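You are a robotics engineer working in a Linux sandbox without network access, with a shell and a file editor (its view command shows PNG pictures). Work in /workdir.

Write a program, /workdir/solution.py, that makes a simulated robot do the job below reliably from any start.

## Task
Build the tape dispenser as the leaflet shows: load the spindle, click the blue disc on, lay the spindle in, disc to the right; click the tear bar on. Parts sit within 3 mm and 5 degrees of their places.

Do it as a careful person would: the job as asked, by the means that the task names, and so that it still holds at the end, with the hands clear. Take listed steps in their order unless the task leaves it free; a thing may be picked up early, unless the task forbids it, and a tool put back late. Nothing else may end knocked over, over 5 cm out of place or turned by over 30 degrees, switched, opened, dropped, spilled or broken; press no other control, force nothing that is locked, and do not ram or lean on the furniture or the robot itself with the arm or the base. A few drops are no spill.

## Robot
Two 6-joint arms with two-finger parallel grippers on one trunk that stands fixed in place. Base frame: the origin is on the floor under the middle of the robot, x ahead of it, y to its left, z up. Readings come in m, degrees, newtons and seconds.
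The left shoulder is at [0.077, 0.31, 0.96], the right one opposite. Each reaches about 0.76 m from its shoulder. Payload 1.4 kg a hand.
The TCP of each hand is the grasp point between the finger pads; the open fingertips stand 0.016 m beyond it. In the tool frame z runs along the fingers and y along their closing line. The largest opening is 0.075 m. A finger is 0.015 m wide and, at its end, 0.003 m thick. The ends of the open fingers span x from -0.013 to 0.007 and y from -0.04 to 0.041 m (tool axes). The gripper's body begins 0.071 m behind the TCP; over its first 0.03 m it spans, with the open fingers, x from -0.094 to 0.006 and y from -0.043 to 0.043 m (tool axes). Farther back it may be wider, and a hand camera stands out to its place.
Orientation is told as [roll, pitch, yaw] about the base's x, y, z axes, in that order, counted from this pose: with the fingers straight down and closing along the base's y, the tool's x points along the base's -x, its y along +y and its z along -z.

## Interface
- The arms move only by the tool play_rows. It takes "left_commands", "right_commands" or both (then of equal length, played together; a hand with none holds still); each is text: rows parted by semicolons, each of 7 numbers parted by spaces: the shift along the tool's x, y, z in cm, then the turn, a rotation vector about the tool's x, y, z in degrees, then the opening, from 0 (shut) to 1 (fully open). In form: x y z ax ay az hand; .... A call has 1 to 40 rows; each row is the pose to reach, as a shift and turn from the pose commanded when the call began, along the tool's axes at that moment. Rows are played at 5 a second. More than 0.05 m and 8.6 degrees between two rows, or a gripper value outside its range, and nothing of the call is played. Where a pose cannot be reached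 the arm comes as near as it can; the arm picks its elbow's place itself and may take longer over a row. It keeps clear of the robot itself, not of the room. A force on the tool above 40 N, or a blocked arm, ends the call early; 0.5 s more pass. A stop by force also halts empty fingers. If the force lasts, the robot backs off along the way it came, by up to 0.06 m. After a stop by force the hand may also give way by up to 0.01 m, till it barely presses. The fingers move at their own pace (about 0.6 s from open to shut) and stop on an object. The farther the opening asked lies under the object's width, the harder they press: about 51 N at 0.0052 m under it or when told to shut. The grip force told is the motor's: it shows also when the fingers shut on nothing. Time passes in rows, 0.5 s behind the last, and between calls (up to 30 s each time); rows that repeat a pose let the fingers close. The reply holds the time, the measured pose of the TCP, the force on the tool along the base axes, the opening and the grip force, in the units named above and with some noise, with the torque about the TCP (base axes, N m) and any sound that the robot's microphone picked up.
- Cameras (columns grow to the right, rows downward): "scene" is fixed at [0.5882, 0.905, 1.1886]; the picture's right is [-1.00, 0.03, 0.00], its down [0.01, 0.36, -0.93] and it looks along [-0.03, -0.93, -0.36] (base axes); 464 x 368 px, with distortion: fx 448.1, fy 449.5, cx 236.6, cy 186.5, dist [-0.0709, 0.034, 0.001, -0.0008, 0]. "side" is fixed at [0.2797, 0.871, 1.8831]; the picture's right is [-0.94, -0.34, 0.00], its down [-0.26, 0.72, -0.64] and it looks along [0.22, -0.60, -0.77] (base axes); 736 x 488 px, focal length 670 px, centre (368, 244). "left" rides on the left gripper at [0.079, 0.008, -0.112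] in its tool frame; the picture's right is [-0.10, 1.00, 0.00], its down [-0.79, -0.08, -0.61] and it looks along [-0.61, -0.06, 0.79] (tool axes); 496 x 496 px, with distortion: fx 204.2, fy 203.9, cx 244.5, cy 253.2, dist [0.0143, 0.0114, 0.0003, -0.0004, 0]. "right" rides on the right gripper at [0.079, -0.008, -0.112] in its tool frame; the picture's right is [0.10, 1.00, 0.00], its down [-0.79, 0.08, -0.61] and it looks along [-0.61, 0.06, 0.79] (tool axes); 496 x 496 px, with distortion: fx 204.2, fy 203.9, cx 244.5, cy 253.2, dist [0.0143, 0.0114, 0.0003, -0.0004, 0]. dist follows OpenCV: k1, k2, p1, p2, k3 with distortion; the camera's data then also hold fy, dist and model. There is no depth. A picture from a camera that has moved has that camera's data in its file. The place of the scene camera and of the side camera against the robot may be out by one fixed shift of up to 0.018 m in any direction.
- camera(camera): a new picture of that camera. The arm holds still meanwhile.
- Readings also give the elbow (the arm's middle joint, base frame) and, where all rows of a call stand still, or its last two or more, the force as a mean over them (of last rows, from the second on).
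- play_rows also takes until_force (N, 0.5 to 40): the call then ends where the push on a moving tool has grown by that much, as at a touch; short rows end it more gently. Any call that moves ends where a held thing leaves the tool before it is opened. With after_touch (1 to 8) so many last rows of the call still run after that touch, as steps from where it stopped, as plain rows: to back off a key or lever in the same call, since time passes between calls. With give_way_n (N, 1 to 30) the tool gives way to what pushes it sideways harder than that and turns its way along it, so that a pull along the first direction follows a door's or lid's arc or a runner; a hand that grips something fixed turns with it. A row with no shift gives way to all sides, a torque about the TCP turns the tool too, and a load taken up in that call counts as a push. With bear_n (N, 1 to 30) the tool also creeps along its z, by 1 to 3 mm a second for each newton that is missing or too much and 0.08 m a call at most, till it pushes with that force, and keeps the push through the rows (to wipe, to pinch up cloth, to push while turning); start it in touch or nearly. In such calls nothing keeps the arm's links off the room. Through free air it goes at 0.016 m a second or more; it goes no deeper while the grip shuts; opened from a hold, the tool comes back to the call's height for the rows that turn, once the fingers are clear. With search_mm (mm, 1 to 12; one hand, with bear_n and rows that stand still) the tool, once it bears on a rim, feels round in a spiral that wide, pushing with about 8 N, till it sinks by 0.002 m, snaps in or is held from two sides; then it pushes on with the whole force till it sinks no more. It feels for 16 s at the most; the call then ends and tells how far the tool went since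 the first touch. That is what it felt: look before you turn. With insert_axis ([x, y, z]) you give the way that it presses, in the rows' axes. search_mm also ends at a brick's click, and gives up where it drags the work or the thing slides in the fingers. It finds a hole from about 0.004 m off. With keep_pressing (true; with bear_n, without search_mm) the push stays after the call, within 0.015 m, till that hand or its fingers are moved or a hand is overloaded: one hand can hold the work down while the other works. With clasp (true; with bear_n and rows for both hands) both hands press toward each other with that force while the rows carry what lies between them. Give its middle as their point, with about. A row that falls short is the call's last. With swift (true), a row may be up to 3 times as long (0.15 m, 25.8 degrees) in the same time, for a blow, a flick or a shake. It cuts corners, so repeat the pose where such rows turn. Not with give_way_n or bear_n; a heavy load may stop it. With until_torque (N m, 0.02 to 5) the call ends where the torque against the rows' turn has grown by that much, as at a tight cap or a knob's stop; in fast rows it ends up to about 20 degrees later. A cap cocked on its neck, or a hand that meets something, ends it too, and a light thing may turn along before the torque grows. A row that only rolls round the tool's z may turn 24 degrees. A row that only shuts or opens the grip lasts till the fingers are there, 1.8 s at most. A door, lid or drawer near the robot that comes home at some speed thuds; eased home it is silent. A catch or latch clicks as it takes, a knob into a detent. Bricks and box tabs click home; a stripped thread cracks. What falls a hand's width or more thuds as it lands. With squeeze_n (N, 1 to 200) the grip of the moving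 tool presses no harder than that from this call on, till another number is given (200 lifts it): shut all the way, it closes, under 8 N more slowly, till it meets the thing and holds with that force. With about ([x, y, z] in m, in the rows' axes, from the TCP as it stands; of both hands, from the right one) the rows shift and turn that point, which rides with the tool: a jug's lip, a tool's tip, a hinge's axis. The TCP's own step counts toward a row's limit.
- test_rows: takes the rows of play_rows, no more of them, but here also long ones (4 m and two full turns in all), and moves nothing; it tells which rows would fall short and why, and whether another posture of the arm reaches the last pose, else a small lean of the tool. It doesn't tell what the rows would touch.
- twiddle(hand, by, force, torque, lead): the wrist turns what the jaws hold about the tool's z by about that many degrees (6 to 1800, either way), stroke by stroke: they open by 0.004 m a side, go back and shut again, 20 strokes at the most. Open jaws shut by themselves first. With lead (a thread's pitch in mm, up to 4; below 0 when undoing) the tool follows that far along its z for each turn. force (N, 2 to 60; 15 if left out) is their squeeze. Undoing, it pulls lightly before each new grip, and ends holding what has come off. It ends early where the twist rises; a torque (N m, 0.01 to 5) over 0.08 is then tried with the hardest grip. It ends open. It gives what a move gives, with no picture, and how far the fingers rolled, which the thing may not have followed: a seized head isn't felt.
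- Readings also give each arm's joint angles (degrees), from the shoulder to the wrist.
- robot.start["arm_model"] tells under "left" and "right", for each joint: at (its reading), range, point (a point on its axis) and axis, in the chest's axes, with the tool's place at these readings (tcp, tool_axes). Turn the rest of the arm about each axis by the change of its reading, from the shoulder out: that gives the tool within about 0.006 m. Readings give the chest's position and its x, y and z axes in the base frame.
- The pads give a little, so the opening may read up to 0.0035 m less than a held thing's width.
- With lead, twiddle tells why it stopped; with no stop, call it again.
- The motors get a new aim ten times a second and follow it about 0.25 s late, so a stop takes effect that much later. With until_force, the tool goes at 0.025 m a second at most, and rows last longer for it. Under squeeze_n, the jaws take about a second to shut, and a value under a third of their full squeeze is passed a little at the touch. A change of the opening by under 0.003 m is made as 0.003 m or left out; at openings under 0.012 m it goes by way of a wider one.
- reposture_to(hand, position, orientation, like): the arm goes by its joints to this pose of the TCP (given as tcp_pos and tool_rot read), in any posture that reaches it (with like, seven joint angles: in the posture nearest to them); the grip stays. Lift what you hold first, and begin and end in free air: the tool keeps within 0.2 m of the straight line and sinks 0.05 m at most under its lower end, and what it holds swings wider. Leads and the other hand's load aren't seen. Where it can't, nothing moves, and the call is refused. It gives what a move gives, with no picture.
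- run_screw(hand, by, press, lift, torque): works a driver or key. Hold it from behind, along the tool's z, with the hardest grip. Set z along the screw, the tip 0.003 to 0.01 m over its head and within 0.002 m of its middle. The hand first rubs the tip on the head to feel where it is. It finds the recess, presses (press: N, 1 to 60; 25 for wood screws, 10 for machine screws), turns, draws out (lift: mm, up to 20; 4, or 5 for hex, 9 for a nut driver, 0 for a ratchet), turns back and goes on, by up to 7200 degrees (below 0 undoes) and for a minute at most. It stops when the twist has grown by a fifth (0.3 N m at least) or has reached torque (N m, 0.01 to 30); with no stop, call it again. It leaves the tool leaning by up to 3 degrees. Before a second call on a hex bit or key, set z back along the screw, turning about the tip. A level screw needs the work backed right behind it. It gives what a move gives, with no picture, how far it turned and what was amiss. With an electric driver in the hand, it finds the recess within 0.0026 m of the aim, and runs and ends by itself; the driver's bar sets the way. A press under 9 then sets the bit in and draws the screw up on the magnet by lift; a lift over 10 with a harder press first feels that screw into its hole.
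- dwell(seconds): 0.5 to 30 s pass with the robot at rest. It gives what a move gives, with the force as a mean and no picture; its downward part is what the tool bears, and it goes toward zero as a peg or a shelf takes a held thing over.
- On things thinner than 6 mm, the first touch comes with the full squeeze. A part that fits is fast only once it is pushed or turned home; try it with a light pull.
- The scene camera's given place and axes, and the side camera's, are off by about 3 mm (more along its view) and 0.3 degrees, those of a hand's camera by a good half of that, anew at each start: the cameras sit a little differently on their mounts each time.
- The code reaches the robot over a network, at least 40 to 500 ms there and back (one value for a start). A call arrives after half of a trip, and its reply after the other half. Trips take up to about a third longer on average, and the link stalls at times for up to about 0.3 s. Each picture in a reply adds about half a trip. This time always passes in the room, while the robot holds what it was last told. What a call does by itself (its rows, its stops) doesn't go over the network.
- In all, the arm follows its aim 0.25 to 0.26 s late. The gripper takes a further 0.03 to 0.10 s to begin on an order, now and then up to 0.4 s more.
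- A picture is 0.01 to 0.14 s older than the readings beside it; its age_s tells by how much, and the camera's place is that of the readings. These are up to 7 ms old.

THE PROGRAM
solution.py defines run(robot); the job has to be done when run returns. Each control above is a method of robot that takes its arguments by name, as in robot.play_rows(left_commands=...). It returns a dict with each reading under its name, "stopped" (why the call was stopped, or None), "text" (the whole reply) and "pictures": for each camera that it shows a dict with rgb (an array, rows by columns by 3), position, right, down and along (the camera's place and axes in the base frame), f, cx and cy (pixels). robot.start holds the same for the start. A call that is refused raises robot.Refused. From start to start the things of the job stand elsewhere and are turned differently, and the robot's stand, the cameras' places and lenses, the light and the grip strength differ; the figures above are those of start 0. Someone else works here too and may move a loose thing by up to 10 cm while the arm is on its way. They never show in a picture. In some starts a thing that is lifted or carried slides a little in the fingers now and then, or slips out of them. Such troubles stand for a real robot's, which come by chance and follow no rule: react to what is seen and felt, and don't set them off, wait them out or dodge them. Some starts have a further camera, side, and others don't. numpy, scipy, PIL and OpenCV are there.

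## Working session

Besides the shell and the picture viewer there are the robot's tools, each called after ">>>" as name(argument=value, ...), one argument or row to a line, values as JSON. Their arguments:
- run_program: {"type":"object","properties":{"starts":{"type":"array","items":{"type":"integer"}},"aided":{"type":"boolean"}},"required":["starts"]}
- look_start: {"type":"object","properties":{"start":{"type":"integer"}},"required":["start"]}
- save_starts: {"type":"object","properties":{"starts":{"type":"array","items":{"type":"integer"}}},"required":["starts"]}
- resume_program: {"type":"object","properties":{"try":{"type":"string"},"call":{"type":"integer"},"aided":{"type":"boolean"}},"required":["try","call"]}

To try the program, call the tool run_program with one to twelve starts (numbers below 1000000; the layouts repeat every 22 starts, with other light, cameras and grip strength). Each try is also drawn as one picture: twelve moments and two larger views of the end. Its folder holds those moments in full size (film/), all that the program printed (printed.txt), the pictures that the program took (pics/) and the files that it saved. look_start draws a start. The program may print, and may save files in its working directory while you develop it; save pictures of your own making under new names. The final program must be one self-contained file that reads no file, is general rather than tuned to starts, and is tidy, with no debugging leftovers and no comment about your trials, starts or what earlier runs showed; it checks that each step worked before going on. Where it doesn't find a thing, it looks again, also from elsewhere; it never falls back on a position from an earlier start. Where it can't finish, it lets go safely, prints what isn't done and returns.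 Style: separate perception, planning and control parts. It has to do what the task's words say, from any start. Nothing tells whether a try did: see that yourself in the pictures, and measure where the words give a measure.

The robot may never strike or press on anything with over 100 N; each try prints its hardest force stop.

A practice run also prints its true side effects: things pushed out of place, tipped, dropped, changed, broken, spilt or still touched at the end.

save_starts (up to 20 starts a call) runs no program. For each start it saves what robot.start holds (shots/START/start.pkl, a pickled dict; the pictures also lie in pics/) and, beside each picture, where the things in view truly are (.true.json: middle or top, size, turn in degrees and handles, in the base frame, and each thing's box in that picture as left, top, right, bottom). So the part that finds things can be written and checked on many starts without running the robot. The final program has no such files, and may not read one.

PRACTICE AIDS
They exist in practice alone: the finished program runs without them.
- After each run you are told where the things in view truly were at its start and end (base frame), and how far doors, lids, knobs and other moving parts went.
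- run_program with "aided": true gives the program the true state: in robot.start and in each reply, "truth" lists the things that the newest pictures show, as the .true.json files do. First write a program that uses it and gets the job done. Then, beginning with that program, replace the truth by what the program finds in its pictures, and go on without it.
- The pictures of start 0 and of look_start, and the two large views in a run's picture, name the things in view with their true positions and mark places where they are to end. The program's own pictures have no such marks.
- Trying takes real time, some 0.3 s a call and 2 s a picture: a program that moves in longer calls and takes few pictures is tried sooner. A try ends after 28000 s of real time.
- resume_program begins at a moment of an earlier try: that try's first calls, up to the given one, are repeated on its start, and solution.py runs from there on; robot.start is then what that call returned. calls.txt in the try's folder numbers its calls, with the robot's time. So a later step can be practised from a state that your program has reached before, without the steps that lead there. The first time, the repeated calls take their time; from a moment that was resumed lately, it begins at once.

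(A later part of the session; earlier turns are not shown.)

```bash
cd /workdir; cat src/g_arm.py src/h_hands.py
```

```text
# ======================================================================================
# Control
# ======================================================================================

class Setback(Exception):
    """A step didn't go as planned; the job takes stock and tries again."""


class Arm:
    """Moves one arm by its joints, allowing for their friction and their softness."""

    STIFFNESS = np.array([250, 320, 400, 15, 17, 15])  # N m per radian
    # How far each joint rests behind its command after turning backward, and forward. Refined while working.
    LAG = np.array([[-0.25, -0.35, 0.0, -0.5, -0.6, -0.6], [0.25, 0.1, 0.55, 0.55, 0.6, 0.8]]) * DEG
    ROW_SHIFT, ROW_TURN, ROWS_PER_CALL = 0.04, 6 * DEG, 26
    PUSHES, HARDEST = (10, 18, 25, 31, 37, 43, 49, 55), 35

    def __init__(self, robot, scene, side):
        self.robot, self.scene, self.side, self.kinematics = robot, scene, side, scene.kinematics[side]
        self.take(robot.start)
        self.command, self.command_known = self.angles, False
        self.opening, self.lag, self.preload, self.clicks = FULL_OPENING, self.LAG.copy(), np.zeros(6), 0
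        self.hold = NO_HOLD

    @property
    def pose(self):
        return self.scene.pose(self.side)

    def take(self, reply):
        self.reading = read_pose(reply, self.side)
        self.angles = self.scene.read_arm(self.side, self.reading)
        self.force = np.array(reply.get(self.side + "_mean force", reply[self.side + "_contact_force"]))
        self.width = self.scene.opening[self.side] = reply[self.side + "_opening"]
        self.scene.flex(self.side, max(self.force[2] - 1.5, 0))

    def listen(self, reply):
        self.clicks += any(sound in str(reply.get("heard")) for sound in ("snap", "click"))

    def synchronise(self):
        """Rows count from the commanded pose, which a stop leaves unknown. This sets it anew, in free air."""
        if not self.command_known:
            position, command = self.reading[:3, 3], self.kinematics.solve(self.reading)
            orientation = Rotation.from_matrix(self.reading[:3, :3] @ DOWN).as_euler("xyz", degrees=True)
            try:
                self.take(self.robot.reposture_to(hand=self.side, position=position.tolist(), orientation=orientation.tolist()))
            except self.robot.Refused:
                return
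            self.command, self.command_known = command, True

    def play(self, commands, **options):
        for first in range(0, len(commands), self.ROWS_PER_CALL):
            part = np.array(commands[first:first + self.ROWS_PER_CALL])
            twists = twist_of(inverse(self.kinematics.forward(self.command)) @ self.kinematics.forward(part))
            rows = np.c_[twists[:, :3] * 100, twists[:, 3:] / DEG, np.full(len(part), self.opening / FULL_OPENING)]
            text = ";".join(" ".join(f"{value:.4f}" for value in row) for row in rows)
            reply = self.robot.play_rows(**{self.side + "_commands": text}, **options)
            self.take(reply)
            self.command = part[-1]
            self.listen(reply)
            if reply["stopped"]:
                self.command, self.command_known, self.preload = self.angles, False, np.zeros(6)
                raise Setback(f"the {self.side} arm stopped: {reply['stopped']}")
        return reply

    def timed(self, corners, pace):
        """One set of joint angles per row along the corners, starting and ending gently."""
        fine = np.concatenate([np.linspace(a, b, 20, endpoint=False) for a, b in zip(corners, corners[1:])] + [corners[-1:]])
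        poses = self.kinematics.forward(fine)
        steps = twist_of(inverse(poses[:-1]) @ poses[1:])
        shifts, turns = np.linalg.norm(steps[:, :3], axis=1), np.linalg.norm(steps[:, 3:], axis=1)
        way = np.r_[0, np.cumsum(np.maximum(shifts / self.ROW_SHIFT, turns / self.ROW_TURN) + 1e-9)]
        time = np.linspace(0, 1, 3 + int(1.5 * way[-1] / pace))
        return np.stack([np.interp(way[-1] * time**2 * (3 - 2 * time), way, joint) for joint in fine.T], 1)

    def move(self, corners, pace=1.0, push=None):
        """Goes through these joint angles, and ends pushing with that force (base axes) if one is given."""
        path, preload = self.timed(np.array([self.angles, *corners]), pace), np.zeros(6)
        if push is not None:
            preload = push @ self.kinematics.jacobian(path[-1], self.kinematics.forward(path[-1])[:3, 3])[:3] / self.STIFFNESS
        rows = max(len(path), 2 + int(np.abs(preload - self.preload).max() / (1.5 * DEG)))
        path = np.stack([np.interp(np.linspace(0, len(path) - 1, rows), np.arange(len(path)), joint) for joint in path.T], 1)
        offset, commands = self.command - self.angles - self.preload, []
        for before, angles, extra in zip(path, path[1:], np.linspace(self.preload, preload, rows)[1:]):
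            offset = np.clip(offset + 8 * (angles - before), *self.lag)
            commands.append(angles + offset + extra)
        self.preload = preload
        self.play(commands + commands[-1:] * 2)
        return np.isclose(offset, self.lag)

    def glide(self, corners, pace=1.0):
        """A move through free air; where it ends tells more about the joints' lag."""
        in_use = self.move(corners, pace)
        error = np.clip(corners[-1] - self.angles, -DEG, DEG)
        self.lag = np.clip(self.lag + (0.25 + 0.35 * in_use) * error * in_use.any(0), -3 * DEG, 3 * DEG)
        self.lag.sort(0)

    def line(self, tool):
        """Joint angles along the straight way to a pose."""
        start = self.scene.hand_at(self.side, self.angles)
        angles = self.scene.angles_for(self.side, start @ pose_of(np.linspace(0, twist_of(inverse(start) @ tool), 5)[1:]))
        if self.kinematics.margin(angles).min() < -8:
            raise Setback(f"out of the {self.side} arm's reach")
        return angles

    def miss(self, tool):
        """How far the hand is from a pose, in base axes: its shift and its turn."""
        return (twist_of(inverse(self.pose) @ tool).reshape(2, 3) @ self.pose[:3, :3].T).ravel()

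    def settle(self, tool, within=(1.5 * MM, 2.5 * MM), tries=4, pace=0.4):
        """Goes straight to a pose and corrects till it is met, sideways and in height."""
        for _ in range(tries):
            self.glide(self.line(tool), pace)
            miss = self.miss(tool)
            if np.linalg.norm(miss[:2]) < within[0] and abs(miss[2]) < within[1] and np.linalg.norm(miss[3:]) < DEG:
                break

    def relax(self):
        self.move([self.angles], push=np.zeros(3))

    def press(self, tool):
        """Pushes down at this pose, harder and harder till something clicks."""
        clicks, angles = self.clicks, self.line(tool)[-1:]
        for force in self.PUSHES:
            if self.clicks == clicks and self.force[2] < self.HARDEST:
                self.move(angles, 0.1, push=-force * Z)

    def grip(self, opening):
        self.opening = opening
        self.play([self.command] * 5)


class Fitting:
    """Works a held thing into its seat by sight and touch. Offsets count from its place, along the parent's axes."""

    STEP, CLOSE, TOUCH, TRIES = 6 * MM, 1.5 * MM, 3.5, 10

    def __init__(self, hands, arm, name, seat, goal):
        self.hands, self.arm, self.scene, self.name, self.seat, self.goal = hands, arm, arm.scene, name, seat, goal
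        # The point of the thing that leads, how far it is kept aside, and how the thing leans about it.
        self.point, self.aside, self.lean = apply(goal, seat.middle), np.zeros(3), pose()
        self.tight = np.array([X, Y])

    def tool(self, height):
        local = pose(p=self.point + self.aside + height * Z) @ self.lean @ pose(p=-self.point) @ self.goal
        return self.scene.pose(self.seat.parent) @ local @ self.scene.relative(self.arm.side, self.name)

    def offset(self):
        return apply(self.scene.relative(self.name, self.seat.parent) @ inverse(self.goal), self.point) - self.point

    def height(self):
        return self.offset()[2]

    def look(self):
        self.hands.confirm(self.arm, self.seat.parent)

    def go(self, height, pace=0.1):
        self.arm.move(self.arm.line(self.tool(height)), pace)

    def aim(self, height):
        """Holds the thing at that height and corrects till it is seen to be in line."""
        for _ in range(3):
            self.arm.settle(self.tool(height), (self.seat.within, 2.5 * MM), tries=2)
            self.look()
            if np.linalg.norm(self.tight @ (self.offset() - self.aside)) < max(self.seat.within, MM):
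                break

    def descend(self, bottom):
        """Lowers the thing step by step till it is there or held up."""
        while (before := self.height()) > bottom + self.CLOSE:
            self.go(max(bottom - self.CLOSE, before - self.STEP))
            if self.arm.force[2] > self.TOUCH or not bottom + self.CLOSE < self.height() < before - self.CLOSE:
                self.look()
                if self.height() > max(before - self.CLOSE, bottom + self.CLOSE):
                    return False
        return True

    def sink(self, bottom):
        """Each time the thing is held up, lifts it off and tries again a little farther from the first aim."""
        aside, height = self.aside, self.seat.depth
        for k in range(self.TRIES):
            bias = np.array([np.cos(2.4 * k), np.sin(2.4 * k), 0]) * np.sqrt(max(k - 1, 0)) * self.seat.within
            self.aside = aside + bias @ self.tight.T @ self.tight
            self.aim(height + 3.5 * MM)
            if self.descend(bottom):
                return
            height = self.height()
            self.go(height + 3 * MM)
        raise Setback(f"the {self.name} doesn't go in")

    def dip(self, entry):
        """Leans the thing so that the end nearer the camera leads."""
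        eye = self.scene.relative(self.arm.side + " camera", self.seat.parent)[:3, 3]
        end = entry.ends[np.argmax(entry.ends @ (eye - self.point))]
        self.point, self.aside, self.tight = self.point + end, -entry.inset * unit(end), np.cross(Z, unit(end))[None]
        self.lean = turn(self.tight[0], entry.lean)

    def straighten(self, entry, bottom):
        """With the leading end in, slides it against the seat's end and rights the thing there."""
        height, lean, outward = self.height(), twist_of(self.lean), np.cross(self.tight[0], Z)
        self.aside = entry.inset * outward + self.offset() @ self.tight.T @ self.tight
        for share in (0, 0.5, 1):
            self.lean = pose_of((1 - share) * lean)
            self.go(height - share * np.clip(height - bottom, 0, 5 * MM), pace=0.15)
        self.point, self.aside, self.tight = apply(self.goal, self.seat.middle), np.zeros(3), np.array([X, Y])
        self.look()

    def insert(self):
        """Takes the thing as far down as the fingers can go, which depends on how deep it sits in them."""
        seat, tools = self.seat, self.goal @ np.array([self.arm.hold.grip.tool, self.scene.relative(self.arm.side, self.name)])
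        bottom = seat.short + (seat.parent == "spindle") * (tools[0, 2, 3] - tools[1, 2, 3])
        enough = max(seat.enough, bottom)
        if seat.entry:
            self.dip(seat.entry)
            self.sink(seat.depth - seat.entry.bite)
            self.straighten(seat.entry, bottom)
        else:
            self.sink(enough)
        if not self.descend(bottom) and self.height() > enough + self.CLOSE:
            raise Setback(f"the {self.name} sticks on its way in")


class Hands:
    """The skills of both arms: looking, picking up, carrying, letting go and pressing down."""

    # Places of the left hand, as x, y, z, pitch and inward yaw; the right hand's are mirrored.
    PARK = (0.24, 0.45, 1.05, -20, 25)
    LOOKOUTS = ((0.26, 0.22, 1.07, -25, 0), (0.40, 0.12, 1.02, -12, 10), (0.42, 0.30, 1.01, -10, -10), (0.25, 0.26, 1.0, 0, 0))

    def __init__(self, robot):
        self.robot, self.scene = robot, Scene(robot.start)
        self.planner = Planner(self.scene)
        self.arms = {side: Arm(robot, self.scene, side) for side in SIDES}
        self.missed = set()

    def held(self, arm):
        """What is in the fingers, then all that rides on it."""
        return sorted(self.scene.riders(arm.side), key=lambda name: len(self.scene.ancestors(name)))

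    def hold(self, arm):
        """How the arm holds its load: as planned, unless the thing has slid far."""
        tool, grip = self.scene.relative(arm.side, self.held(arm)[0]), arm.hold.grip
        if differ(grip.tool, tool, 6 * MM, 10):
            arm.hold = Hold(0, arm.side, grip._replace(tool=tool))
        return arm.hold._replace(cost=0)

    def look(self, arm, *wanted, options=None):
        for name in self.held(arm)[:1]:
            self.scene.slide(name, 0.4, 1.2)
        reply = self.robot.camera(camera=arm.side)
        arm.listen(reply)
        look = Look(self.scene, reply["pictures"][arm.side], arm.side).update(wanted, options)
        self.missed = (self.missed - look.seen) | (look.missed & set(wanted))
        return look

    def confirm(self, arm, name):
        """Looks whether the thing is still about where the plan has it."""
        before = self.scene.relative(name, "table")
        look = self.look(arm, *KINDS.keys() & {name})
        if name in look.missed:
            raise Setback(f"the {name} isn't where it was")
        if differ(before, self.scene.relative(name, "table"), 0.015, 15):
            raise Setback(f"the {name} has moved")

    def travel(self, arm, goal):
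        """Takes the arm to these joint angles, round all that is in the way."""
        arm.synchronise()
        arm.glide(self.planner.route(arm.side, arm.angles, goal, arm.width, self.held(arm))[1:])

    def station(self, arm, place):
        x, y, z, pitch, yaw = place
        goal = arm.kinematics.solve(tool_pose((x, SIGN[arm.side] * y, z), (0, pitch, -SIGN[arm.side] * yaw)))
        if np.abs(goal - arm.angles).max() > 3 * DEG:
            self.travel(arm, goal)

    def use(self, side):
        """Parks the other arm and gives this one."""
        self.station(self.arms[SIDES[side == "left"]], self.PARK)
        return self.arms[side]

    def survey(self, wanted, views=1):
        """Looks from one place after another, from that many at least, till all these things have been seen."""
        missing = set(wanted)
        for count, (place, side) in enumerate(product(self.LOOKOUTS, SIDES), 1):
            arm = self.use(side)
            if not self.held(arm):
                arm.opening = FULL_OPENING
            self.station(arm, place)
            missing -= self.look(arm, *wanted).seen
            missing |= self.missed & set(wanted)
            if not missing and count >= views:
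                return
        self.scene.found -= missing & self.missed
        raise Setback("can't see the " + ", ".join(sorted(missing)))

    def pick(self, name, hold):
        scene, grip, arm = self.scene, hold.grip, self.use(hold.side)
        arm.opening = FULL_OPENING
        self.travel(arm, scene.angles_for(arm.side, scene.pose(name) @ grip.tool @ shift(z=-STAND_OFF)))
        self.confirm(arm, name)
        arm.opening, near = grip.opening, shift(z=-0.022)
        arm.settle(scene.pose(name) @ grip.tool @ near, tries=1, pace=0.25)
        self.confirm(arm, name)
        arm.settle(scene.pose(name) @ grip.tool @ near, (MM, 3 * MM), tries=1 + 2 * (grip.opening - grip.width < 0.01))
        arm.settle(scene.pose(name) @ grip.tool, tries=3, pace=0.25)
        arm.grip(0)
        if not -3.5 * MM < arm.width - grip.width < 2.5 * MM:
            raise Setback(f"the fingers didn't close on the {name}")
        scene.loosen(name, spread((0.6, 1.5, 0.6), (2, 1.2, 2)), scene.relative(arm.side, name))
        scene.attach(name, arm.side)
        rows = (adjoint(inverse(grip.tool)) @ scene.sensitivity(name, arm.side))[1::2]
        scene.constrain(rows, -twist_of(scene.relative(name, arm.side) @ grip.tool)[1::2], spread(0.3, 0.8)[1::2])
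        arm.hold = hold
        self.look(arm)
        arm.move(arm.line(shift(z=LIFT) @ arm.pose), pace=0.3)
        self.look(arm)
        return arm

    def hover(self, arm, seat):
        """Brings the held thing over its seat."""
        name = self.held(arm)[0]
        cost, goal = self.planner.placing(name, self.hold(arm), seat)
        if cost == np.inf:
            raise Setback(f"the {name} can't be put there as it is held")
        fitting = Fitting(self, arm, name, seat, goal)
        self.travel(arm, self.scene.angles_for(arm.side, fitting.tool(seat.depth + HOVER)))
        self.scene.slide(name, 1.5, 4)
        fitting.look()
        return fitting

    def release(self, fitting):
        scene, arm, name = self.scene, fitting.arm, fitting.name
        arm.relax()
        height = fitting.height()
        scene.attach(name, fitting.seat.parent)
        arm.grip(min(arm.width + 0.012, FULL_OPENING))
        arm.move(arm.line(arm.pose @ shift(z=-STAND_OFF)), pace=0.3)
        self.inspect(arm, name, fitting.seat, fitting.goal, height)

    def inspect(self, arm, name, seat, goal, height):
        """Looks how far the thing has gone down from that height; a ring may also hang askew on the drum."""
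        scene = self.scene
        poses = shift(z=np.arange(0, max(height, 0) + 4 * MM, 6 * MM)) @ goal
        if name in RINGS:
            askew = turn(turn(Z, [0, 90, 180, 270])[:, :3, 0], 14 if name == "spacer" else 5)
            poses = np.r_[poses, (poses[2::2, None] @ askew).reshape(-1, 4, 4)]
        look = self.look(arm, name, options=(name, poses, spread((0.7, 0.7, 3), (3, 3, 1))))
        if name in look.missed or not entered(scene, name, seat):
            scene.attach(name, "table")
        elif scene.built_in(name) and seated(scene, name, seat):
            scene.put(name, seat.parent, goal, spread(0.5, 0.5 if seat.parent == "spindle" else 1))

    def tap(self, name, seat, click):
        """Presses the highest side of a thing down into its seat with the shut fingertips."""
        scene, point = self.scene, np.multiply(TAP_POINTS[name], MM)
        offset, _, goal = misfit(scene, name, seat)
        points, homes = (apply(scene.pose(seat.parent) @ T @ KINDS[name].symmetry, point)
                         for T in (scene.relative(name, seat.parent), goal))
        top = points[points[:, 2].argmax()]
        home = homes[np.linalg.norm(homes - top + offset[2] * Z, axis=1).argmin()]
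        hold, drop = self.planner.tapping(name, home), max(top[2] - home[2], 0)
        if hold.side is None or hold.cost == np.inf:
            raise Setback(f"no arm can get at the {name}")
        arm, tool = self.use(hold.side), scene.relative(name, seat.parent) @ hold.grip.tool

        def above(height):
            return shift(z=height) @ scene.pose(seat.parent) @ tool

        arm.opening = 0
        self.travel(arm, scene.angles_for(arm.side, above(drop + HOVER)))
        self.confirm(arm, seat.parent)
        arm.settle(above(drop + 6 * MM), (MM, 2.5 * MM))
        for height in np.linspace(drop, -MM, 2 + int(drop / Fitting.STEP)):
            if arm.force[2] < 18:
                arm.move(arm.line(above(height)), 0.15)
        if click:
            arm.press(above(-MM))
        arm.move(arm.line(above(drop + HOVER)), 0.3)
        self.inspect(arm, name, seat, goal, offset[2])

    def recover(self):
        """After a setback: sees what is still in the fingers and takes the hands out of the work."""
        for arm in self.arms.values():
            for name in self.held(arm)[:1]:
                arm.grip(0)
                if arm.width < 2 * MM:
                    self.scene.attach(name, "table")
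                    self.scene.found.discard(name)
            if arm.pose[2, 3] < TABLE_HEIGHT + 0.19:
                if self.held(arm):
                    way = shift(z=LIFT) @ arm.pose
                else:
                    arm.grip(min(max(arm.opening, arm.width + 0.012), FULL_OPENING))
                    way = arm.pose @ shift(z=-STAND_OFF)
                arm.move(arm.line(way), pace=0.3)
```

```bash
cd /workdir; cat src/i_job.py dev/harness.py dev/full.py dev/sum.sh dev/show.py dev/build.sh dev/ed.py
```

```text
# Each step by its seat: what it is, and the parts that may go there.
STEPS = {
    "socket": ("stand the spindle in its socket", ("spindle",)),
    "left slot": ("stand a side plate in the left slot", PLATES),
    "right slot": ("stand a side plate in the right slot", PLATES),
    "red roll": ("put the red roll on the spindle", ("red roll",)),
    "spacer": ("put the spacer on the spindle", ("spacer",)),
    "yellow roll": ("put the yellow roll on the spindle", ("yellow roll",)),
    "boss": ("click the blue disc on", ("disc",)),
    "notches": ("lay the spindle in, disc to the right", ("spindle",)),
    "ridge": ("click the tear bar on", ("tear bar",)),
}
CLICKING = ("disc", "tear bar")


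class Job:
    """Always works at the first step that the scene shows to be undone."""

    ATTEMPTS = 12

    def __init__(self, robot):
        self.robot, self.hands = robot, Hands(robot)
        self.scene, self.planner = self.hands.scene, self.hands.planner
        self.clicked, self.attempts, self.taps = set(), Counter(), Counter()

    def occupant(self, step):
        """The part that has entered the step's seat, if any."""
        scene, seat = self.scene, SEATS[step]
        for name in STEPS[step][1]:
            if name in scene.found and scene.nodes[name].parent not in SIDES and entered(scene, name, seat):
                if scene.nodes[name].parent != seat.parent:
                    scene.attach(name, seat.parent)
                return name
        return None

    def done(self, step):
        name = self.occupant(step)
        if name is None:
            return step == "socket" and "disc" in self.clicked
        return seated(self.scene, name, SEATS[step]) and (name in self.clicked or name not in CLICKING)

    def undone(self):
        return [step for step in STEPS if not self.done(step)]

    def advance(self, step):
        """Does the next thing that the step needs."""
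        hands, seat = self.hands, SEATS[step]
        lost = {seat.parent, *STEPS[step][1]} & (KINDS.keys() - self.scene.known() | hands.missed)
        name = self.occupant(step)
        if lost:
            hands.survey(lost)
        elif name in TAP_POINTS and self.taps[name] < 3:
            self.taps[name] += 1
            with self.listening(name):
                hands.tap(name, seat, click=name in CLICKING and name not in self.clicked)
        elif step == "notches" and not self.occupant("ridge") and self.planner.walled_in("tear bar", SEATS["ridge"], "spindle", seat):
            self.bring("ridge", click=False)
        elif STEPS[step][1] is PLATES and self.occupant("notches"):
            raise Setback("the spindle lies on the plates")
        else:
            self.bring(step, click=step in ("boss", "ridge"))

    @contextmanager
    def listening(self, name):
        """Notes whether the thing clicks meanwhile."""
        before = sum(arm.clicks for arm in self.hands.arms.values())
        try:
            yield
        finally:
            if name in CLICKING and sum(arm.clicks for arm in self.hands.arms.values()) > before:
                self.clicked.add(name)

    def plan(self, step):
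        """Which part to take, how, and where to: into the step's seat or to a stopover."""
        hands, names, plans = self.hands, set(STEPS[step][1]), []
        spare = [SEATS["right slot"]] if step == "left slot" and not self.occupant("right slot") else []
        if step == "right slot":
            names.discard(self.occupant("left slot"))
        loads = {hands.held(arm)[0]: arm for arm in hands.arms.values() if hands.held(arm)}
        for name in sorted(names & {self.occupant(step)} or names & set(loads) or names):
            family = GRIPS["reel" if step == "notches" else name]
            holds = [hands.hold(loads[name])] if name in loads else self.planner.pickings(name, family)
            plans.append((name, *self.planner.transfer(name, family, SEATS[step], holds, spare)))
        name, hold, place = min(plans, key=lambda plan: plan[1].cost)
        for other in loads:
            if other != name or hold is NO_HOLD:
                return other, *self.planner.stopover(other, [hands.hold(loads[other])])
        return name, hold, place

    def bring(self, step, click):
        hands, (name, hold, place) = self.hands, self.plan(step)
        self.taps[name] = 0
        if hold is NO_HOLD:
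            self.scene.loosen(name, spread(3, 6))
            hands.survey([name], views=4)
            raise Setback(f"found no way to take the {name}")
        arm = hands.arms[hold.side] if hands.held(hands.arms[hold.side]) else hands.pick(name, hold)
        fitting = hands.hover(hands.use(arm.side), place)
        with self.listening(name):
            fitting.insert()
        if click and place is SEATS[step] and name not in self.clicked:
            with self.listening(name), suppress(Setback):
                arm.press(fitting.tool(-MM))
            if name not in self.clicked:
                raise Setback(f"the {name} doesn't click")
        hands.release(fitting)

    def attempt(self, action, *arguments):
        """Runs an action; if it meets a setback, says so and frees the hands."""
        try:
            action(*arguments)
        except (Setback, self.robot.Refused) as setback:
            print("Setback:", setback)
            with suppress(Setback, self.robot.Refused):
                self.hands.recover()

    def build(self):
        while (undone := self.undone()) and self.attempts[undone[0]] < self.ATTEMPTS:
            self.attempts[undone[0]] += 1
            self.attempt(self.advance, undone[0])

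    def clear(self, arm):
        """Puts down what the arm still holds and parks it."""
        hands = self.hands
        for name in hands.held(arm)[:1]:
            hold, place = self.planner.stopover(name, [hands.hold(arm)])
            if hold is NO_HOLD:
                raise Setback(f"found no place to put the {name} down")
            fitting = hands.hover(hands.use(arm.side), place)
            fitting.insert()
            hands.release(fitting)
        arm.opening = FULL_OPENING
        hands.station(arm, hands.PARK)

    def run(self):
        self.attempt(self.hands.survey, KINDS, 4)
        self.build()
        if not self.undone():
            self.attempt(self.hands.survey, ("base", "spindle", "tear bar", *PLATES), 2)
            self.build()
        for arm in 2 * list(self.hands.arms.values()):
            self.attempt(self.clear, arm)
        undone = [STEPS[step][0] for step in self.undone()]
        print("Not done: " + "; ".join(undone) if undone else "The tape dispenser is built.")


def run(robot):
    Job(robot).run()


# ---- development harness ----
import pickle as _pickle, time as _time, traceback as _tb, os as _os, sys as _sys, io as _io
np.set_printoptions(precision=1, suppress=True, linewidth=200)
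_U = np.array([1000] * 3 + [1 / DEG] * 3)
_LOG = open('dev.txt', 'w')
def say(*a): print(*a, file=_LOG, flush=True)
class Recorder:
    def __init__(s, robot, first=0):
        s._r = robot; s.start = robot.start; s.Refused = robot.Refused; s.n = first; s.truth = {}; s.last = None
    def __getattr__(s, name):
        f = getattr(s._r, name)
        def call(**kw):
            s.n += 1
            try: rep = f(**kw)
            except s.Refused as e:
                say(s.n, name, 'REFUSED', e); raise
            s.last = rep
            if name == 'camera': s.truth = rep.get('truth') or {}
            else:
                extra = {k: v for k, v in rep.items() if not k.startswith(('left', 'right', 'chest', 'text', 'truth', 'pictures', 'time_s')) and v}
                if extra: say('   !', s.n, extra)
            return rep
        return call
_CLASSES = {}
class _P(_pickle.Pickler):
    def persistent_id(s, o):
        if isinstance(o, Recorder): return 'robot'
        if isinstance(o, type) and globals().get(o.__name__) is o and o.__module__ == Scene.__module__: return 'class ' + o.__name__
    def reducer_override(s, o):
        if not isinstance(o, (type, Recorder)) and globals().get(type(o).__name__) is type(o) and type(o).__module__ == Scene.__module__:
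            if isinstance(o, tuple): return type(o), tuple(o)
            import copyreg; return copyreg._reconstructor, (type(o), object, None), dict(vars(o))
        return NotImplemented
def dump(o, name):
    with open(name, 'wb') as f: _P(f).dump(o)
def load(name, robot=None):
    class Un(_pickle.Unpickler):
        def persistent_load(s, i): return robot if i == 'robot' else globals()[i[6:]]
    return Un(open(name, 'rb')).load()
def checkpoint(H, tag, **more):
    dump((H, more), 'ck_%03d.pkl' % H.robot.n); say('CHECKPOINT', H.robot.n, tag)
_look = Hands.look
def _dev_look(self, arm, *wanted, **kw):
    _os.makedirs('looks', exist_ok=True); before = _io.BytesIO(); _P(before).dump(self.scene); t = _time.time()
    L = _look(self, arm, *wanted, **kw); n = self.robot.n
    dump((before.getvalue(), self.robot.last['pictures'][arm.side], arm.side, wanted, self.scene, self.robot.truth), 'looks/%03d.pkl' % n)
    sup = {m: L.fit.support(self.scene.riders(m)) for m in (*wanted, *self.held(arm)[:1]) if m in self.scene.found} if len(wanted) < 4 else {}
    say('%3d look %s %.1fs' % (n, arm.side[0], _time.time() - t), ' '.join('%s %d/%.2f' % (m, len(v), v.mean() if len(v) else 0) for m, v in sup.items()), 'MISSED %s' % L.missed if L.missed else '',
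        *[truth_of(self, m) for m in (self.held(arm) or wanted)[:1]])
    return L
Hands.look = _dev_look
_move = Arm.move
def _dev_move(self, corners, *a, **k):
    try: return _move(self, corners, *a, **k)
    finally:
        say('%3d move %s' % (self.robot.n, self.side[0]), 'at', self.pose[:3, 3] * 1000, 'miss', self.miss(self.scene.hand_at(self.side, corners[-1])) * _U, 'F', self.force, 'w %.1f' % (self.width * 1000))
Arm.move = _dev_move
def off(H, name, parent, goal):
    sc = H.scene; T = sc.relative(name, parent); G = sc.pose(parent)
    d = twist_of(inverse(goal) @ T); R = goal[:3, :3]; sd = np.sqrt(np.diag(sc.uncertainty(name, parent)))
    return 'off %s sd %s' % (np.r_[R @ d[:3], R @ d[3:]] * _U, sd * _U)
def true(H, word): return [(t['centre'], t['yaw'], t['tilt']) for t in (H.robot.truth['things'] if isinstance(H.robot.truth, dict) and H.robot.truth else H.robot.truth) if t['name'] == word]
def resume(robot, run, n):
    import glob
    robot = Recorder(robot, n); H, more = load(glob.glob('/workdir/runs/%s*/ck_%03d.pkl' % (run, n))[0], robot); return H, more
def brief(rep): return ' / '.join(l for l in rep['text'].split('\n') if not l.startswith(('left', 'right', 'chest', 'truth')))[:600]
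def inspect(H, arm, name, point, views, at=(0.40, 0.0, 0.97)):
    """Holds a point of the thing in front of the other hand's camera. views: (azimuth, elevation, range) of the camera."""
    sc = H.scene; other = H.arms[SIDES[arm.side == 'left']]; at = np.array(at)
    T = pose(p=at - apply(sc.pose(name), np.array(point) * MM)) @ arm.pose; H.travel(arm, sc.angles_for(arm.side, T))
    own = apply(arm.pose, hand_spheres(arm.width)[:, :3]); rad = hand_spheres(arm.width)[:, 3]
    own = np.r_[own, apply(sc.pose(name), KINDS[name].outline)]; rad = np.r_[rad, np.zeros(len(KINDS[name].outline))]
    S = hand_spheres(FULL_OPENING); other.synchronise()
    for az, el, r in views:
        d = rotation(az * SIGN[other.side] * DEG * Z) @ np.array([np.cos(el * DEG), 0, np.sin(el * DEG)]); best = (-9, None)
        for spin, off_axis in product(range(0, 360, 15), (20, 30, 38)):
            cam = pose(frame(-d, Z, (2, 1)), at + r * d) @ turn(Z, spin) @ turn(X, -off_axis); tool = cam @ inverse(sc.mounts[other.side])
            q = sc.angles_for(other.side, tool); P = apply(tool, S[:, :3])
            gap = (np.linalg.norm(P[:, None] - own, axis=2) - rad - S[:, 3:]).min()
            score = min(other.kinematics.margin(q) / 15, gap / 0.04, min(H.planner.gaps(other.side, q[None], FULL_OPENING).values()) / 0.03)
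            if score > best[0]: best = score, q, tool
        say('inspect', az, el, r, best[0])
        if best[0] > 0.4:
            other.glide([sc.angles_for(other.side, pose(p=0.08 * d) @ best[2])]); other.glide([best[1]]); H.look(other); other.glide([sc.angles_for(other.side, pose(p=0.08 * d) @ best[2])])
    H.station(other, H.PARK)

_go = Fitting.go; _flook = Fitting.look
def _fit_say(f, tag):
    d = twist_of(f.scene.relative(f.name, f.seat.parent) @ inverse(f.goal)); say('%3d   %s' % (f.arm.robot.n, tag), 'off', f.offset() * 1000, 'rot', d[3:] / DEG, 'F', f.arm.force)
def _dev_go(f, height, *a, **k):
    Arm.move = _move
    try: _go(f, height, *a, **k)
    finally: Arm.move = _dev_move; _fit_say(f, 'go %.1f' % (height * 1000))
def _dev_flook(f):
    _flook(f); _fit_say(f, 'seen')
Fitting.go = _dev_go; Fitting.look = _dev_flook
_QUIET = [True]
def _dev_move(self, corners, *a, **k):
    try: return _move(self, corners, *a, **k)
    finally:
        if not _QUIET[0]: say('%3d move %s' % (self.robot.n, self.side[0]), 'at', self.pose[:3, 3] * 1000, 'miss', self.miss(self.scene.hand_at(self.side, corners[-1])) * _U, 'F', self.force, 'w %.1f' % (self.width * 1000))
Arm.move = _dev_move
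_PEEK = [False]; _WORD = {'first plate': 'side plate', 'second plate': 'side plate', 'spindle': 'tape spindle', 'red roll': 'red tape roll', 'yellow roll': 'yellow tape roll', 'spacer': 'spacer ring', 'disc': 'blue end disc', 'tear bar': 'tear bar'}

def truth_of(H, name):
    sc = H.scene; tr = H.robot.truth; tr = tr['things'] if isinstance(tr, dict) and tr else tr
    if name not in _WORD or name not in sc.found: return ''
    T = sc.pose(name); mid = apply(T, np.array([0, 0, 0.0075]) if name == 'tear bar' else KINDS[name].shape.middle)
    t = min((t for t in tr if t['name'] == _WORD[name]), key=lambda t: np.linalg.norm(t['centre'] - mid), default=None)
    return '' if t is None else 'true-est %s low %.0f tilt %s/%.0f' % ((t['centre'] - mid) * 1000, t['foot_top_z'][0] * 1000, t['tilt'], angle_between(T[:3, 2], Z))


_advance = Job.advance
def _dev_advance(J, step):
    J.attempts[step] -= 1; checkpoint(J.hands, 'STEP %s #%d t=%.0fs' % (step, J.attempts[step], _time.time() - _T0), job=J); J.attempts[step] += 1
    _advance(J, step)
Job.advance = _dev_advance; _T0 = _time.time()
_plan = Job.plan
def _dev_plan(J, step):
    name, hold, place = r = _plan(J, step)
    say('PLAN', name, hold.side, 'cost %.1f' % hold.cost, hold.side and 'pitch %.0f w %.0f' % (angle_between(hold.grip.tool[:3, 2], -Z), hold.grip.width * 1000), '' if place is SEATS[step] or place is None else 'via %s %s' % (place.parent, place.local[:3, 3] * 1000))
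    return r
Job.plan = _dev_plan
_inspect = Hands.inspect
def _dev_inspect(H, arm, name, seat, goal, height):
    _put = H.scene.put
    def put(n, parent, local, dev):
        if local is goal: say('INSPECT', name, off(H, name, seat.parent, goal))
        _put(n, parent, local, dev)
    H.scene.put = put
    _l = H.look
    def look(*a, **k):
        del H.scene.put, H.look
        r = _l(*a, **k); H.scene.put = put; return r
    H.look = look
    try: _inspect(H, arm, name, seat, goal, height)
    finally:
        for o, k in ((H.scene, 'put'), (H, 'look')): vars(o).pop(k, None)
    if not (H.scene.built_in(name) and seated(H.scene, name, seat)): say('INSPECT not snapped', name, H.scene.nodes[name].parent, off(H, name, seat.parent, goal))
Hands.inspect = _dev_inspect
_recover = Hands.recover
def _dev_recover(H): say('SETBACK', _sys.exc_info()[1]); _recover(H)
Hands.recover = _dev_recover
_press = Arm.press
def _dev_press(arm, tool):
    _QUIET[0] = False
    try: _press(arm, tool)
    finally: _QUIET[0] = True
Arm.press = _dev_press
def resume_job(robot, run, n):
    H, more = resume(robot, run, n); J = more['job']; _survey = H.survey
    J.build()
    if not J.undone(): J.attempt(H.survey, ("base", "spindle", "tear bar", *PLATES), 2); J.build()
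    for arm in 2 * list(H.arms.values()): J.attempt(J.clear, arm)
    print('undone', J.undone())
def run(robot):
    try: Job(Recorder(robot)).run()
    except Exception: _tb.print_exc()
    say('END t=%.0fs' % (_time.time() - _T0))
#!/bin/bash
for R in /workdir/runs/$1*; do echo "== $R"; grep -v '^Setback' $R/printed.txt | tail -8; grep -E 'CHECKPOINT|PLAN|SETBACK|INSPECT|  ! |END|REFUSED' $R/dev.txt | sed -e 's/CHECKPOINT /#/; s/STEP //; s/ sd \[.*//; s/INSPECT /I /; s/  */ /g' | awk '/^#/{printf "\n"} {printf "%s | ", $0}' | cut -c1-330; echo; done
# show.py RUN half scale cols n1 n2 ...   (n with r = raw, n@name = centred on thing)
from dl import *
R=rundir(sys.argv[1]); half=int(sys.argv[2]); s=float(sys.argv[3]); cols=int(sys.argv[4]); ims=[]
for a in sys.argv[5:]:
    a,_,at=a.partition('@'); raw=a.endswith('r'); n=int(a.rstrip('r'))
    before,p,side,wanted,sc,tr=load(f'{R}/looks/{n:03d}.pkl'); v=View(p,side,sc); fit=Fit(sc,v)
    if at:
        at,*loc=at.split(','); nm=[k for k in KINDS if at in k][0]; c=v.project(apply(sc.relative(nm,v.camera),np.array(loc,float)*MM if loc else KINDS[nm].shape.middle))
    else: c=v.project(apply(sc.relative(side,v.camera),np.array([0,0,0.04])))
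    x,y=np.clip(c-half,0,496-2*half).astype(int); box=(x,y,x+2*half,y+2*half)
    ims.append(label(np.clip(crop(v.rgb,box,s)*1.2,0,255).astype('u1'),a) if raw else overlay(fit,box,s,a,1.2))
save('a',grid(ims,cols))
#!/bin/bash
cd /workdir; cat src/*.py ${1:+dev/harness.py dev/$1} > solution.py; python -m py_compile solution.py
import glob
def sub(f,a,b,n=1):
    p=glob.glob('/workdir/src/'+f+'*')[0]; s=open(p).read(); assert a in s,a; assert n==0 or s.count(a)==n,(s.count(a),a); open(p,'w').write(s.replace(a,b))
def between(f,a,b,new):
    p=glob.glob('/workdir/src/'+f+'*')[0]; s=open(p).read(); i=s.index(a); j=s.index(b,i+1) if b else len(s); open(p,'w').write(s[:i]+new+s[j:])
```

```bash
cd /workdir; grep -v '  ! ' runs/026_start0/dev.txt | sed -n '1,135p' | cut -c1-190
```

```text
  5 look l 5.4s   
  8 look r 2.5s   
 11 look l 1.3s   
 14 look r 1.2s   
CHECKPOINT 14 STEP socket #0 t=44s
PLAN spindle left cost 0.1 pitch 10 w 12 
 17 look l 1.3s spindle 133/0.71  true-est [ 2.8 10.5  2.6] low 758 tilt 0/0
 19 look l 1.7s spindle 143/0.70  true-est [ 2.1 10.4  2.2] low 758 tilt 0/0
 23 look l 1.5s spindle 119/0.83  true-est [ 2.2 10.5  2.1] low 758 tilt 0/0
 25 look l 1.1s spindle 119/0.84  true-est [ 2.3 10.1  0.8] low 805 tilt 1/0
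 27 look l 1.5s roll board 166/0.80 spindle 119/0.84  true-est [ 1.7  9.7 -0.7] low 815 tilt 0/0
 27   seen off [-0.2  0.7 59. ] rot [-0.2  0.2  0. ] F [ 4.9 -2.2 -0.2]
 29 look l 1.1s roll board 170/0.81 spindle 121/0.84  true-est [ 1.3  9.1 -0.2] low 794 tilt 0/0
 29   seen off [-0.5 -1.2 38.4] rot [ 0.2 -0.1  0.1] F [ 2.1 -0.1  0. ]
 32 look l 1.5s roll board 171/0.83 spindle 121/0.84  true-est [ 1.1  9.3 -1. ] low 795 tilt 0/0
 32   seen off [ 1.9 -0.9 40.1] rot [-0.2 -0.3 -0.1] F [-0.8 -0.5 -0.8]
 35 look l 1.2s roll board 171/0.82 spindle 121/0.84  true-est [ 1.2  9.  -1.4] low 794 tilt 0/0
 35   seen off [-0.7 -0.3 38.7] rot [0.1 0.1 0.1] F [ 0.9  0.  -1.3]
 36   go 32.7 off [-0.5 -0.2 32.8] rot [ 0. -0.  0.] F [ 0.6 -0.7  0.2]
 37   go 26.8 off [-0.6  0.1 26.8] rot [ 0. -0.  0.] F [ 0.6 -0.7  0.2]
 38   go 20.8 off [-0.6  0.8 21.9] rot [ 0. -0.  0.] F [-0.8 -0.4  0.8]
 39   go 15.9 off [-0.4  0.1 16.7] rot [-0.   0.1 -0.1] F [-0.4 -0.1  0.7]
 40   go 10.7 off [-0.8  0.2 11.4] rot [-0.   0.1 -0.1] F [-0.8  0.7  1.2]
 41 look l 1.1s roll board 181/0.79 spindle 121/0.83  true-est [ 1.8  9.9 -0.9] low 767 tilt 0/0
 41   seen off [-0.4 -0.3 12. ] rot [-0.   0.1 -0.2] F [-0.8  0.7  1.2]
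 42   go 6.0 off [-0.7  0.1 13.7] rot [-0.1 -0.2 -0.1] F [ 2.7 -0.8 12.6]
 43 look l 1.0s roll board 181/0.78 spindle 121/0.83  true-est [ 1.2  9.8 -0.9] low 767 tilt 0/0
 43   seen off [-0.4 -0.4 12. ] rot [-0.2 -0.3 -0.1] F [ 2.7 -0.8 12.6]
 47 look l 1.2s spindle 132/0.74  true-est [ 1.4  9.3 -0.6] low 758 tilt 0/0
INSPECT not snapped spindle roll board off [-0.9  0.   1.7 -0.2 -0.   0. ] sd [0.4 0.4 1.1 0.3 0.3 1. ]
CHECKPOINT 47 STEP left slot #0 t=123s
PLAN second plate right cost 1.0 pitch 30 w 8 
 50 look r 0.9s second plate 79/0.89  true-est [10.7 13.8  0.9] low 758 tilt 0/0
 52 look r 1.1s second plate 122/0.81  true-est [10.5 13.5  0.9] low 758 tilt 0/0
 56 look r 1.2s second plate 33/0.84  true-est [10.4 13.1  1.6] low 758 tilt 0/0
 58 look r 0.9s second plate 57/0.82  true-est [10.4 13.1  1. ] low 804 tilt 0/1
 60 look r 1.1s base 184/0.84 second plate 57/0.84  true-est [ 5.3 12.6 -0.1] low 803 tilt 1/1
 60   seen off [-2.9 -3.3 43.4] rot [-0.2  0.7  0.8] F [-5.  -4.2 -0.2]
 63 look r 1.0s base 230/0.86 second plate 57/0.85  true-est [ 5.4 13.  -0.2] low 783 tilt 10/11
 63   seen off [ 8.3  0.8 22.7] rot [  0.3 -10.6   0. ] F [ 0.8  0.4 -1.1]
 64   go 16.7 off [ 4.4 -0.8 16.8] rot [ -0.  -10.   -0.2] F [-2.7 -2.9  0.5]
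 65   go 10.8 off [ 4.4  0.1 12.5] rot [ -0.1 -10.    0.6] F [-5.  -4.6  3. ]
 66 look r 0.9s base 258/0.87 second plate 57/0.81  true-est [ 6.3 13.  -0.6] low 775 tilt 9/11
 66   seen off [ 4.8  0.  14. ] rot [ -0.  -11.    0.8] F [-5.  -4.6  3. ]
 67   go 10.5 off [ 4.3  0.2 12.6] rot [ -0.3 -10.3   0.9] F [-4.  -2.8  2.3]
 68 look r 0.9s base 257/0.87 second plate 57/0.80  true-est [ 6.1 12.7 -0.6] low 774 tilt 9/11
 68   seen off [ 4.6 -0.1 14.1] rot [ -0.3 -10.6   1. ] F [-4.  -2.8  2.3]
 69   go 17.1 off [ 4.1  1.2 17.9] rot [-0.  -9.9  0.4] F [-5.7 -4.9 -0.2]
 72 look r 1.0s base 232/0.87 second plate 56/0.87  true-est [ 6.8 12.9 -0.7] low 780 tilt 8/10
 72   seen off [ 5.6  0.4 19.3] rot [  0.  -10.2   0.1] F [-1.4 -0.7 -0.1]
 73   go 13.3 off [ 5.5  0.2 15.3] rot [ -0.1 -10.2   0.2] F [-1.9 -0.8  4.9]
 74 look r 1.0s base 223/0.86 second plate 61/0.83  true-est [ 7.4 12.1 -1. ] low 776 tilt 8/11
 74   seen off [ 5.2 -0.  15.5] rot [ -0.1 -10.6   0.3] F [-1.9 -0.8  4.9]
 75   go 10.5 off [ 5.1  0.1 13.9] rot [ -0.  -10.2   0.4] F [-7.  -4.4  3.8]
 76 look r 1.0s base 233/0.86 second plate 61/0.83  true-est [ 7.4 13.  -0.9] low 776 tilt 8/10
 76   seen off [ 5.1 -0.  15.4] rot [ -0.1 -10.4   0.4] F [-7.  -4.4  3.8]
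 77   go 18.4 off [ 3.9 -0.  17.7] rot [-0.1 -9.8  0.2] F [-5.2 -3.6 -0.8]
 80 look r 1.0s base 216/0.86 second plate 61/0.85  true-est [ 7.5 12.4 -1.8] low 777 tilt 7/10
 80   seen off [ 4.   0.  16.3] rot [  0.2 -10.3  -0.1] F [-1.4 -0.  -2. ]
 81   go 10.5 off [ 6.2  0.1 14.4] rot [ -0.  -10.4   0.8] F [-0.3  0.9  4.6]
 82 look r 1.2s base 258/0.87 second plate 61/0.84  true-est [ 8.4 13.  -1.7] low 775 tilt 8/10
 82   seen off [ 6.  -0.1 15.2] rot [ -0.  -10.3   0.9] F [-0.3  0.9  4.6]
 83   go 18.2 off [ 4.4 -0.1 18.2] rot [ 0.  -9.9  0.4] F [-1.7 -1.3 -2.8]
 86 look r 1.1s base 209/0.87 second plate 61/0.87  true-est [ 8.2 12.1 -2.5] low 779 tilt 7/10
 86   seen off [ 5.4 -1.  19. ] rot [ -0.4 -10.5  -0.3] F [-4.7 -4.  -0.2]
 89 look r 0.9s base 215/0.86 second plate 61/0.87  true-est [ 9.  12.9 -1.9] low 780 tilt 7/10
 89   seen off [ 5.2  1.5 20.5] rot [  0.3 -10.2   0.2] F [-5.5 -4.8 -0.1]
 90   go 14.5 off [ 5.4  0.1 16.1] rot [ -0.2 -10.1   0.1] F [-5.1 -3.7  2.2]
 91   go 10.5 off [ 5.6 -0.  16.1] rot [ -0.3 -10.2   0.2] F [-4.3 -3.2  6.6]
 92 look r 0.9s base 215/0.86 second plate 61/0.87  true-est [ 9.  12.9 -2.3] low 776 tilt 7/10
 92   seen off [ 5.4 -0.1 16.8] rot [ -0.3 -10.4   0.4] F [-4.3 -3.2  6.6]
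 93   go 19.8 off [ 5.4  0.6 20. ] rot [  0.  -10.1   0.3] F [-3.1 -1.9 -1.5]
 95 look r 1.0s base 202/0.87 second plate 61/0.88  true-est [ 9.3 12.8 -3.3] low 779 tilt 6/10
 95   seen off [ 5.  -0.5 19.9] rot [  0.  -10.1   0. ] F [ 1.7  1.6 -1.3]
 96   go 13.9 off [ 6.   0.1 17.1] rot [  0.1 -10.3   0.2] F [1.8 3.3 6.3]
 97 look r 1.0s base 211/0.87 second plate 61/0.87  true-est [ 9.5 12.3 -3.1] low 777 tilt 7/10
 97   seen off [ 5.9 -0.1 17.5] rot [  0.  -10.3   0.2] F [1.8 3.3 6.3]
 98   go 11.5 off [ 6.  -0.1 16. ] rot [ -0.1 -10.2   0.3] F [-6.5 -5.2  4.2]
 99 look r 1.1s base 218/0.85 second plate 61/0.87  true-est [10.6 12.1 -2.9] low 776 tilt 7/10
 99   seen off [ 5.8 -0.1 17.4] rot [ -0.1 -10.3   0.5] F [-6.5 -5.2  4.2]
100   go 20.4 off [ 5.6  0.2 19.3] rot [  0.2 -10.1   0.2] F [ 0.7  1.  -1.9]
102 look r 1.1s base 207/0.86 second plate 61/0.86  true-est [10.7 12.6 -3.6] low 777 tilt 6/10
102   seen off [ 4.7 -0.1 18. ] rot [  0.2 -10.3  -0.1] F [ 6.4  6.  -1.9]
103   go 12.0 off [ 5.3 -0.3 16.2] rot [  0.1 -10.3   0.2] F [-1.7  0.   3.7]
104 look r 1.1s base 213/0.86 second plate 61/0.86  true-est [10.7 12.4 -3.3] low 777 tilt 6/11
104   seen off [ 5.  -0.1 17.6] rot [  0.2 -10.6   0.3] F [-1.7  0.   3.7]
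105   go 20.6 off [ 5.7  0.3 21.8] rot [  0.2 -10.2   0.2] F [-4.3 -2.8 -0.2]
107 look r 1.1s base 217/0.86 second plate 61/0.89  true-est [10.7 12.  -3.4] low 782 tilt 6/10
107   seen off [ 5.6  0.4 23.9] rot [  0.2 -10.3   0.2] F [-6.1 -5.8 -0.5]
109 look r 1.2s base 228/0.86 second plate 61/0.89  true-est [11.1 11.9 -4.6] low 781 tilt 6/10
109   seen off [ 5.1  1.3 23.1] rot [ -0.  -10.1  -0.1] F [-6.1 -5.7 -0.6]
110   go 17.1 off [ 5.8  1.9 22. ] rot [  0.1 -10.4   0.2] F [1.7 2.5 9.7]
111 look r 1.0s base 210/0.87 second plate 61/0.87  true-est [11.9 12.4 -4.6] low 780 tilt 6/10
111   seen off [ 5.5  1.8 21.9] rot [  0.  -10.5   0.3] F [1.7 2.5 9.7]
112   go 24.9 off [ 3.8  1.5 23.1] rot [-0.1 -9.9  0.1] F [-4.9 -3.9 -1.2]
115 look r 1.2s base 219/0.86 second plate 60/0.88  true-est [12.2 12.  -4.4] low 780 tilt 5/10
115   seen off [ 1.9 -3.2 22. ] rot [-0.1 -9.8  0.5] F [ 6.1  5.8 -1. ]
117 look r 1.1s base 207/0.86 second plate 61/0.86  true-est [11.9 11.8 -5.3] low 786 tilt 5/10
117   seen off [ 5.6 -1.7 27.8] rot [ -0.2 -10.3   0. ] F [-5.4 -4.3 -0.3]
118   go 21.8 off [ 3.5 -3.4 22.4] rot [ -0.4 -10.    0. ] F [3.3 3.8 6.8]
119 look r 1.0s base 216/0.86 second plate 60/0.87  true-est [12.3 12.2 -4.7] low 780 tilt 5/10
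119   seen off [ 2.9 -3.3 22.3] rot [-0.2 -9.9  0.1] F [3.3 3.8 6.8]
120   go 16.3 off [ 4.1 -2.4 21.1] rot [-0.2 -9.9  0.1] F [-7.7 -4.8  6. ]
121 look r 1.0s base 218/0.87 second plate 60/0.88  true-est [12.3 12.4 -5. ] low 780 tilt 5/10
121   seen off [ 3.9 -2.4 22.6] rot [-0.1 -9.9  0.1] F [-7.7 -4.8  6. ]
122   go 25.6 off [ 5.  -1.4 28.1] rot [  0. -10.   0.] F [-4.  -2.8 -1.9]
124 look r 1.1s base 193/0.86 second plate 60/0.89  true-est [12.6 12.3 -5.4] low 784 tilt 5/10
124   seen off [ 4.8 -0.2 26.9] rot [ -0.2 -10.3   0. ] F [-5.9 -6.1 -1. ]
125   go 20.9 off [ 5.   0.1 20.3] rot [ -0.2 -10.2  -0. ] F [-0.6 -0.1  1.4]
126   go 14.3 off [ 5.3  0.1 20. ] rot [ -0.2 -10.3   0.7] F [ 1.   2.3 10.6]
127 look r 1.0s base 211/0.87 second plate 61/0.88  true-est [12.7 12.5 -5. ] low 777 tilt 5/10
127   seen off [ 4.9  0.  19.3] rot [ -0.2 -10.5   1. ] F [ 1.   2.3 10.6]
128   go 22.3 off [ 5.   0.4 19.9] rot [-0.3 -9.9  1. ] F [-6.5 -6.2 -3.8]
130 look r 1.0s base 203/0.86 second plate 64/0.87  true-est [13.3 11.9 -5.4] low 779 tilt 4/10
130   seen off [ 5.1  0.3 21.9] rot [ -0.1 -10.2   0.1] F [ 5.6  4.8 -1.1]
131   go 15.9 off [ 4.6  0.  18.7] rot [ -0.1 -10.2   0.2] F [-2.1 -0.9  6.5]
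132 look r 1.2s base 206/0.87 second plate 64/0.88  true-est [12.8 12.  -5.2] low 777 tilt 4/11
132   seen off [ 4.9  0.  19.5] rot [ -0.  -10.6   0.3] F [-2.1 -0.9  6.5]
133   go 13.5 off [ 4.8  0.2 18. ] rot [ -0.4 -10.1   0.6] F [-6.9 -5.1  5.2]
134 look r 1.0s base 209/0.87 second plate 64/0.89  true-est [13.5 12.6 -5.7] low 777 tilt 4/11
134   seen off [ 5.3 -0.  19. ] rot [ -0.4 -10.7   0.8] F [-6.9 -5.1  5.2]
135   go 22.0 off [ 5.4  0.1 19.5] rot [ -0.2 -10.1   0.7] F [-2.9 -2.3 -2.4]
SETBACK the second plate doesn't go in
CHECKPOINT 137 STEP left slot #1 t=334s
PLAN second plate right cost 5.3 pitch 24 w 8 via base [ 35.  -48.5  12. ]
139 look r 1.1s base 175/0.86 second plate 64/0.88  true-est [14.8 11.9 -7.8] low 792 tilt 7/0
139   seen off [-1.3 -0.8 41.5] rot [-0.3 -0.1 -0.5] F [ 2.9  1.6 -1.1]
142 look r 0.9s base 196/0.86 second plate 64/0.88  true-est [16.1 12.1 -6. ] low 779 tilt 3/10
142   seen off [ 4.5 -0.3 21.4] rot [-0.2 -9.8  0.2] F [ 5.8  3.5 -1.2]
143   go 15.4 off [ 4.2 -0.7 19.2] rot [-0.1 -9.9  0.6] F [ 0.1  1.6 10.1]
144 look r 1.1s base 196/0.87 second plate 64/0.90  true-est [16.4 12.1 -6.6] low 777 tilt 3/10
144   seen off [ 4.3 -0.5 20. ] rot [ -0.1 -10.    0.8] F [ 0.1  1.6 10.1]
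145   go 23.0 off [ 4.7  0.5 23.1] rot [ 0.2 -9.9 -0. ] F [ 0.3  0.2 -3.3]
147 look r 1.0s base 193/0.86 second plate 64/0.89  true-est [16.1 12.4 -6.6] low 780 tilt 3/10
147   seen off [ 4.5 -0.2 23. ] rot [ 0.1 -9.9 -0.1] F [ 4.7  2.8 -0.9]
```

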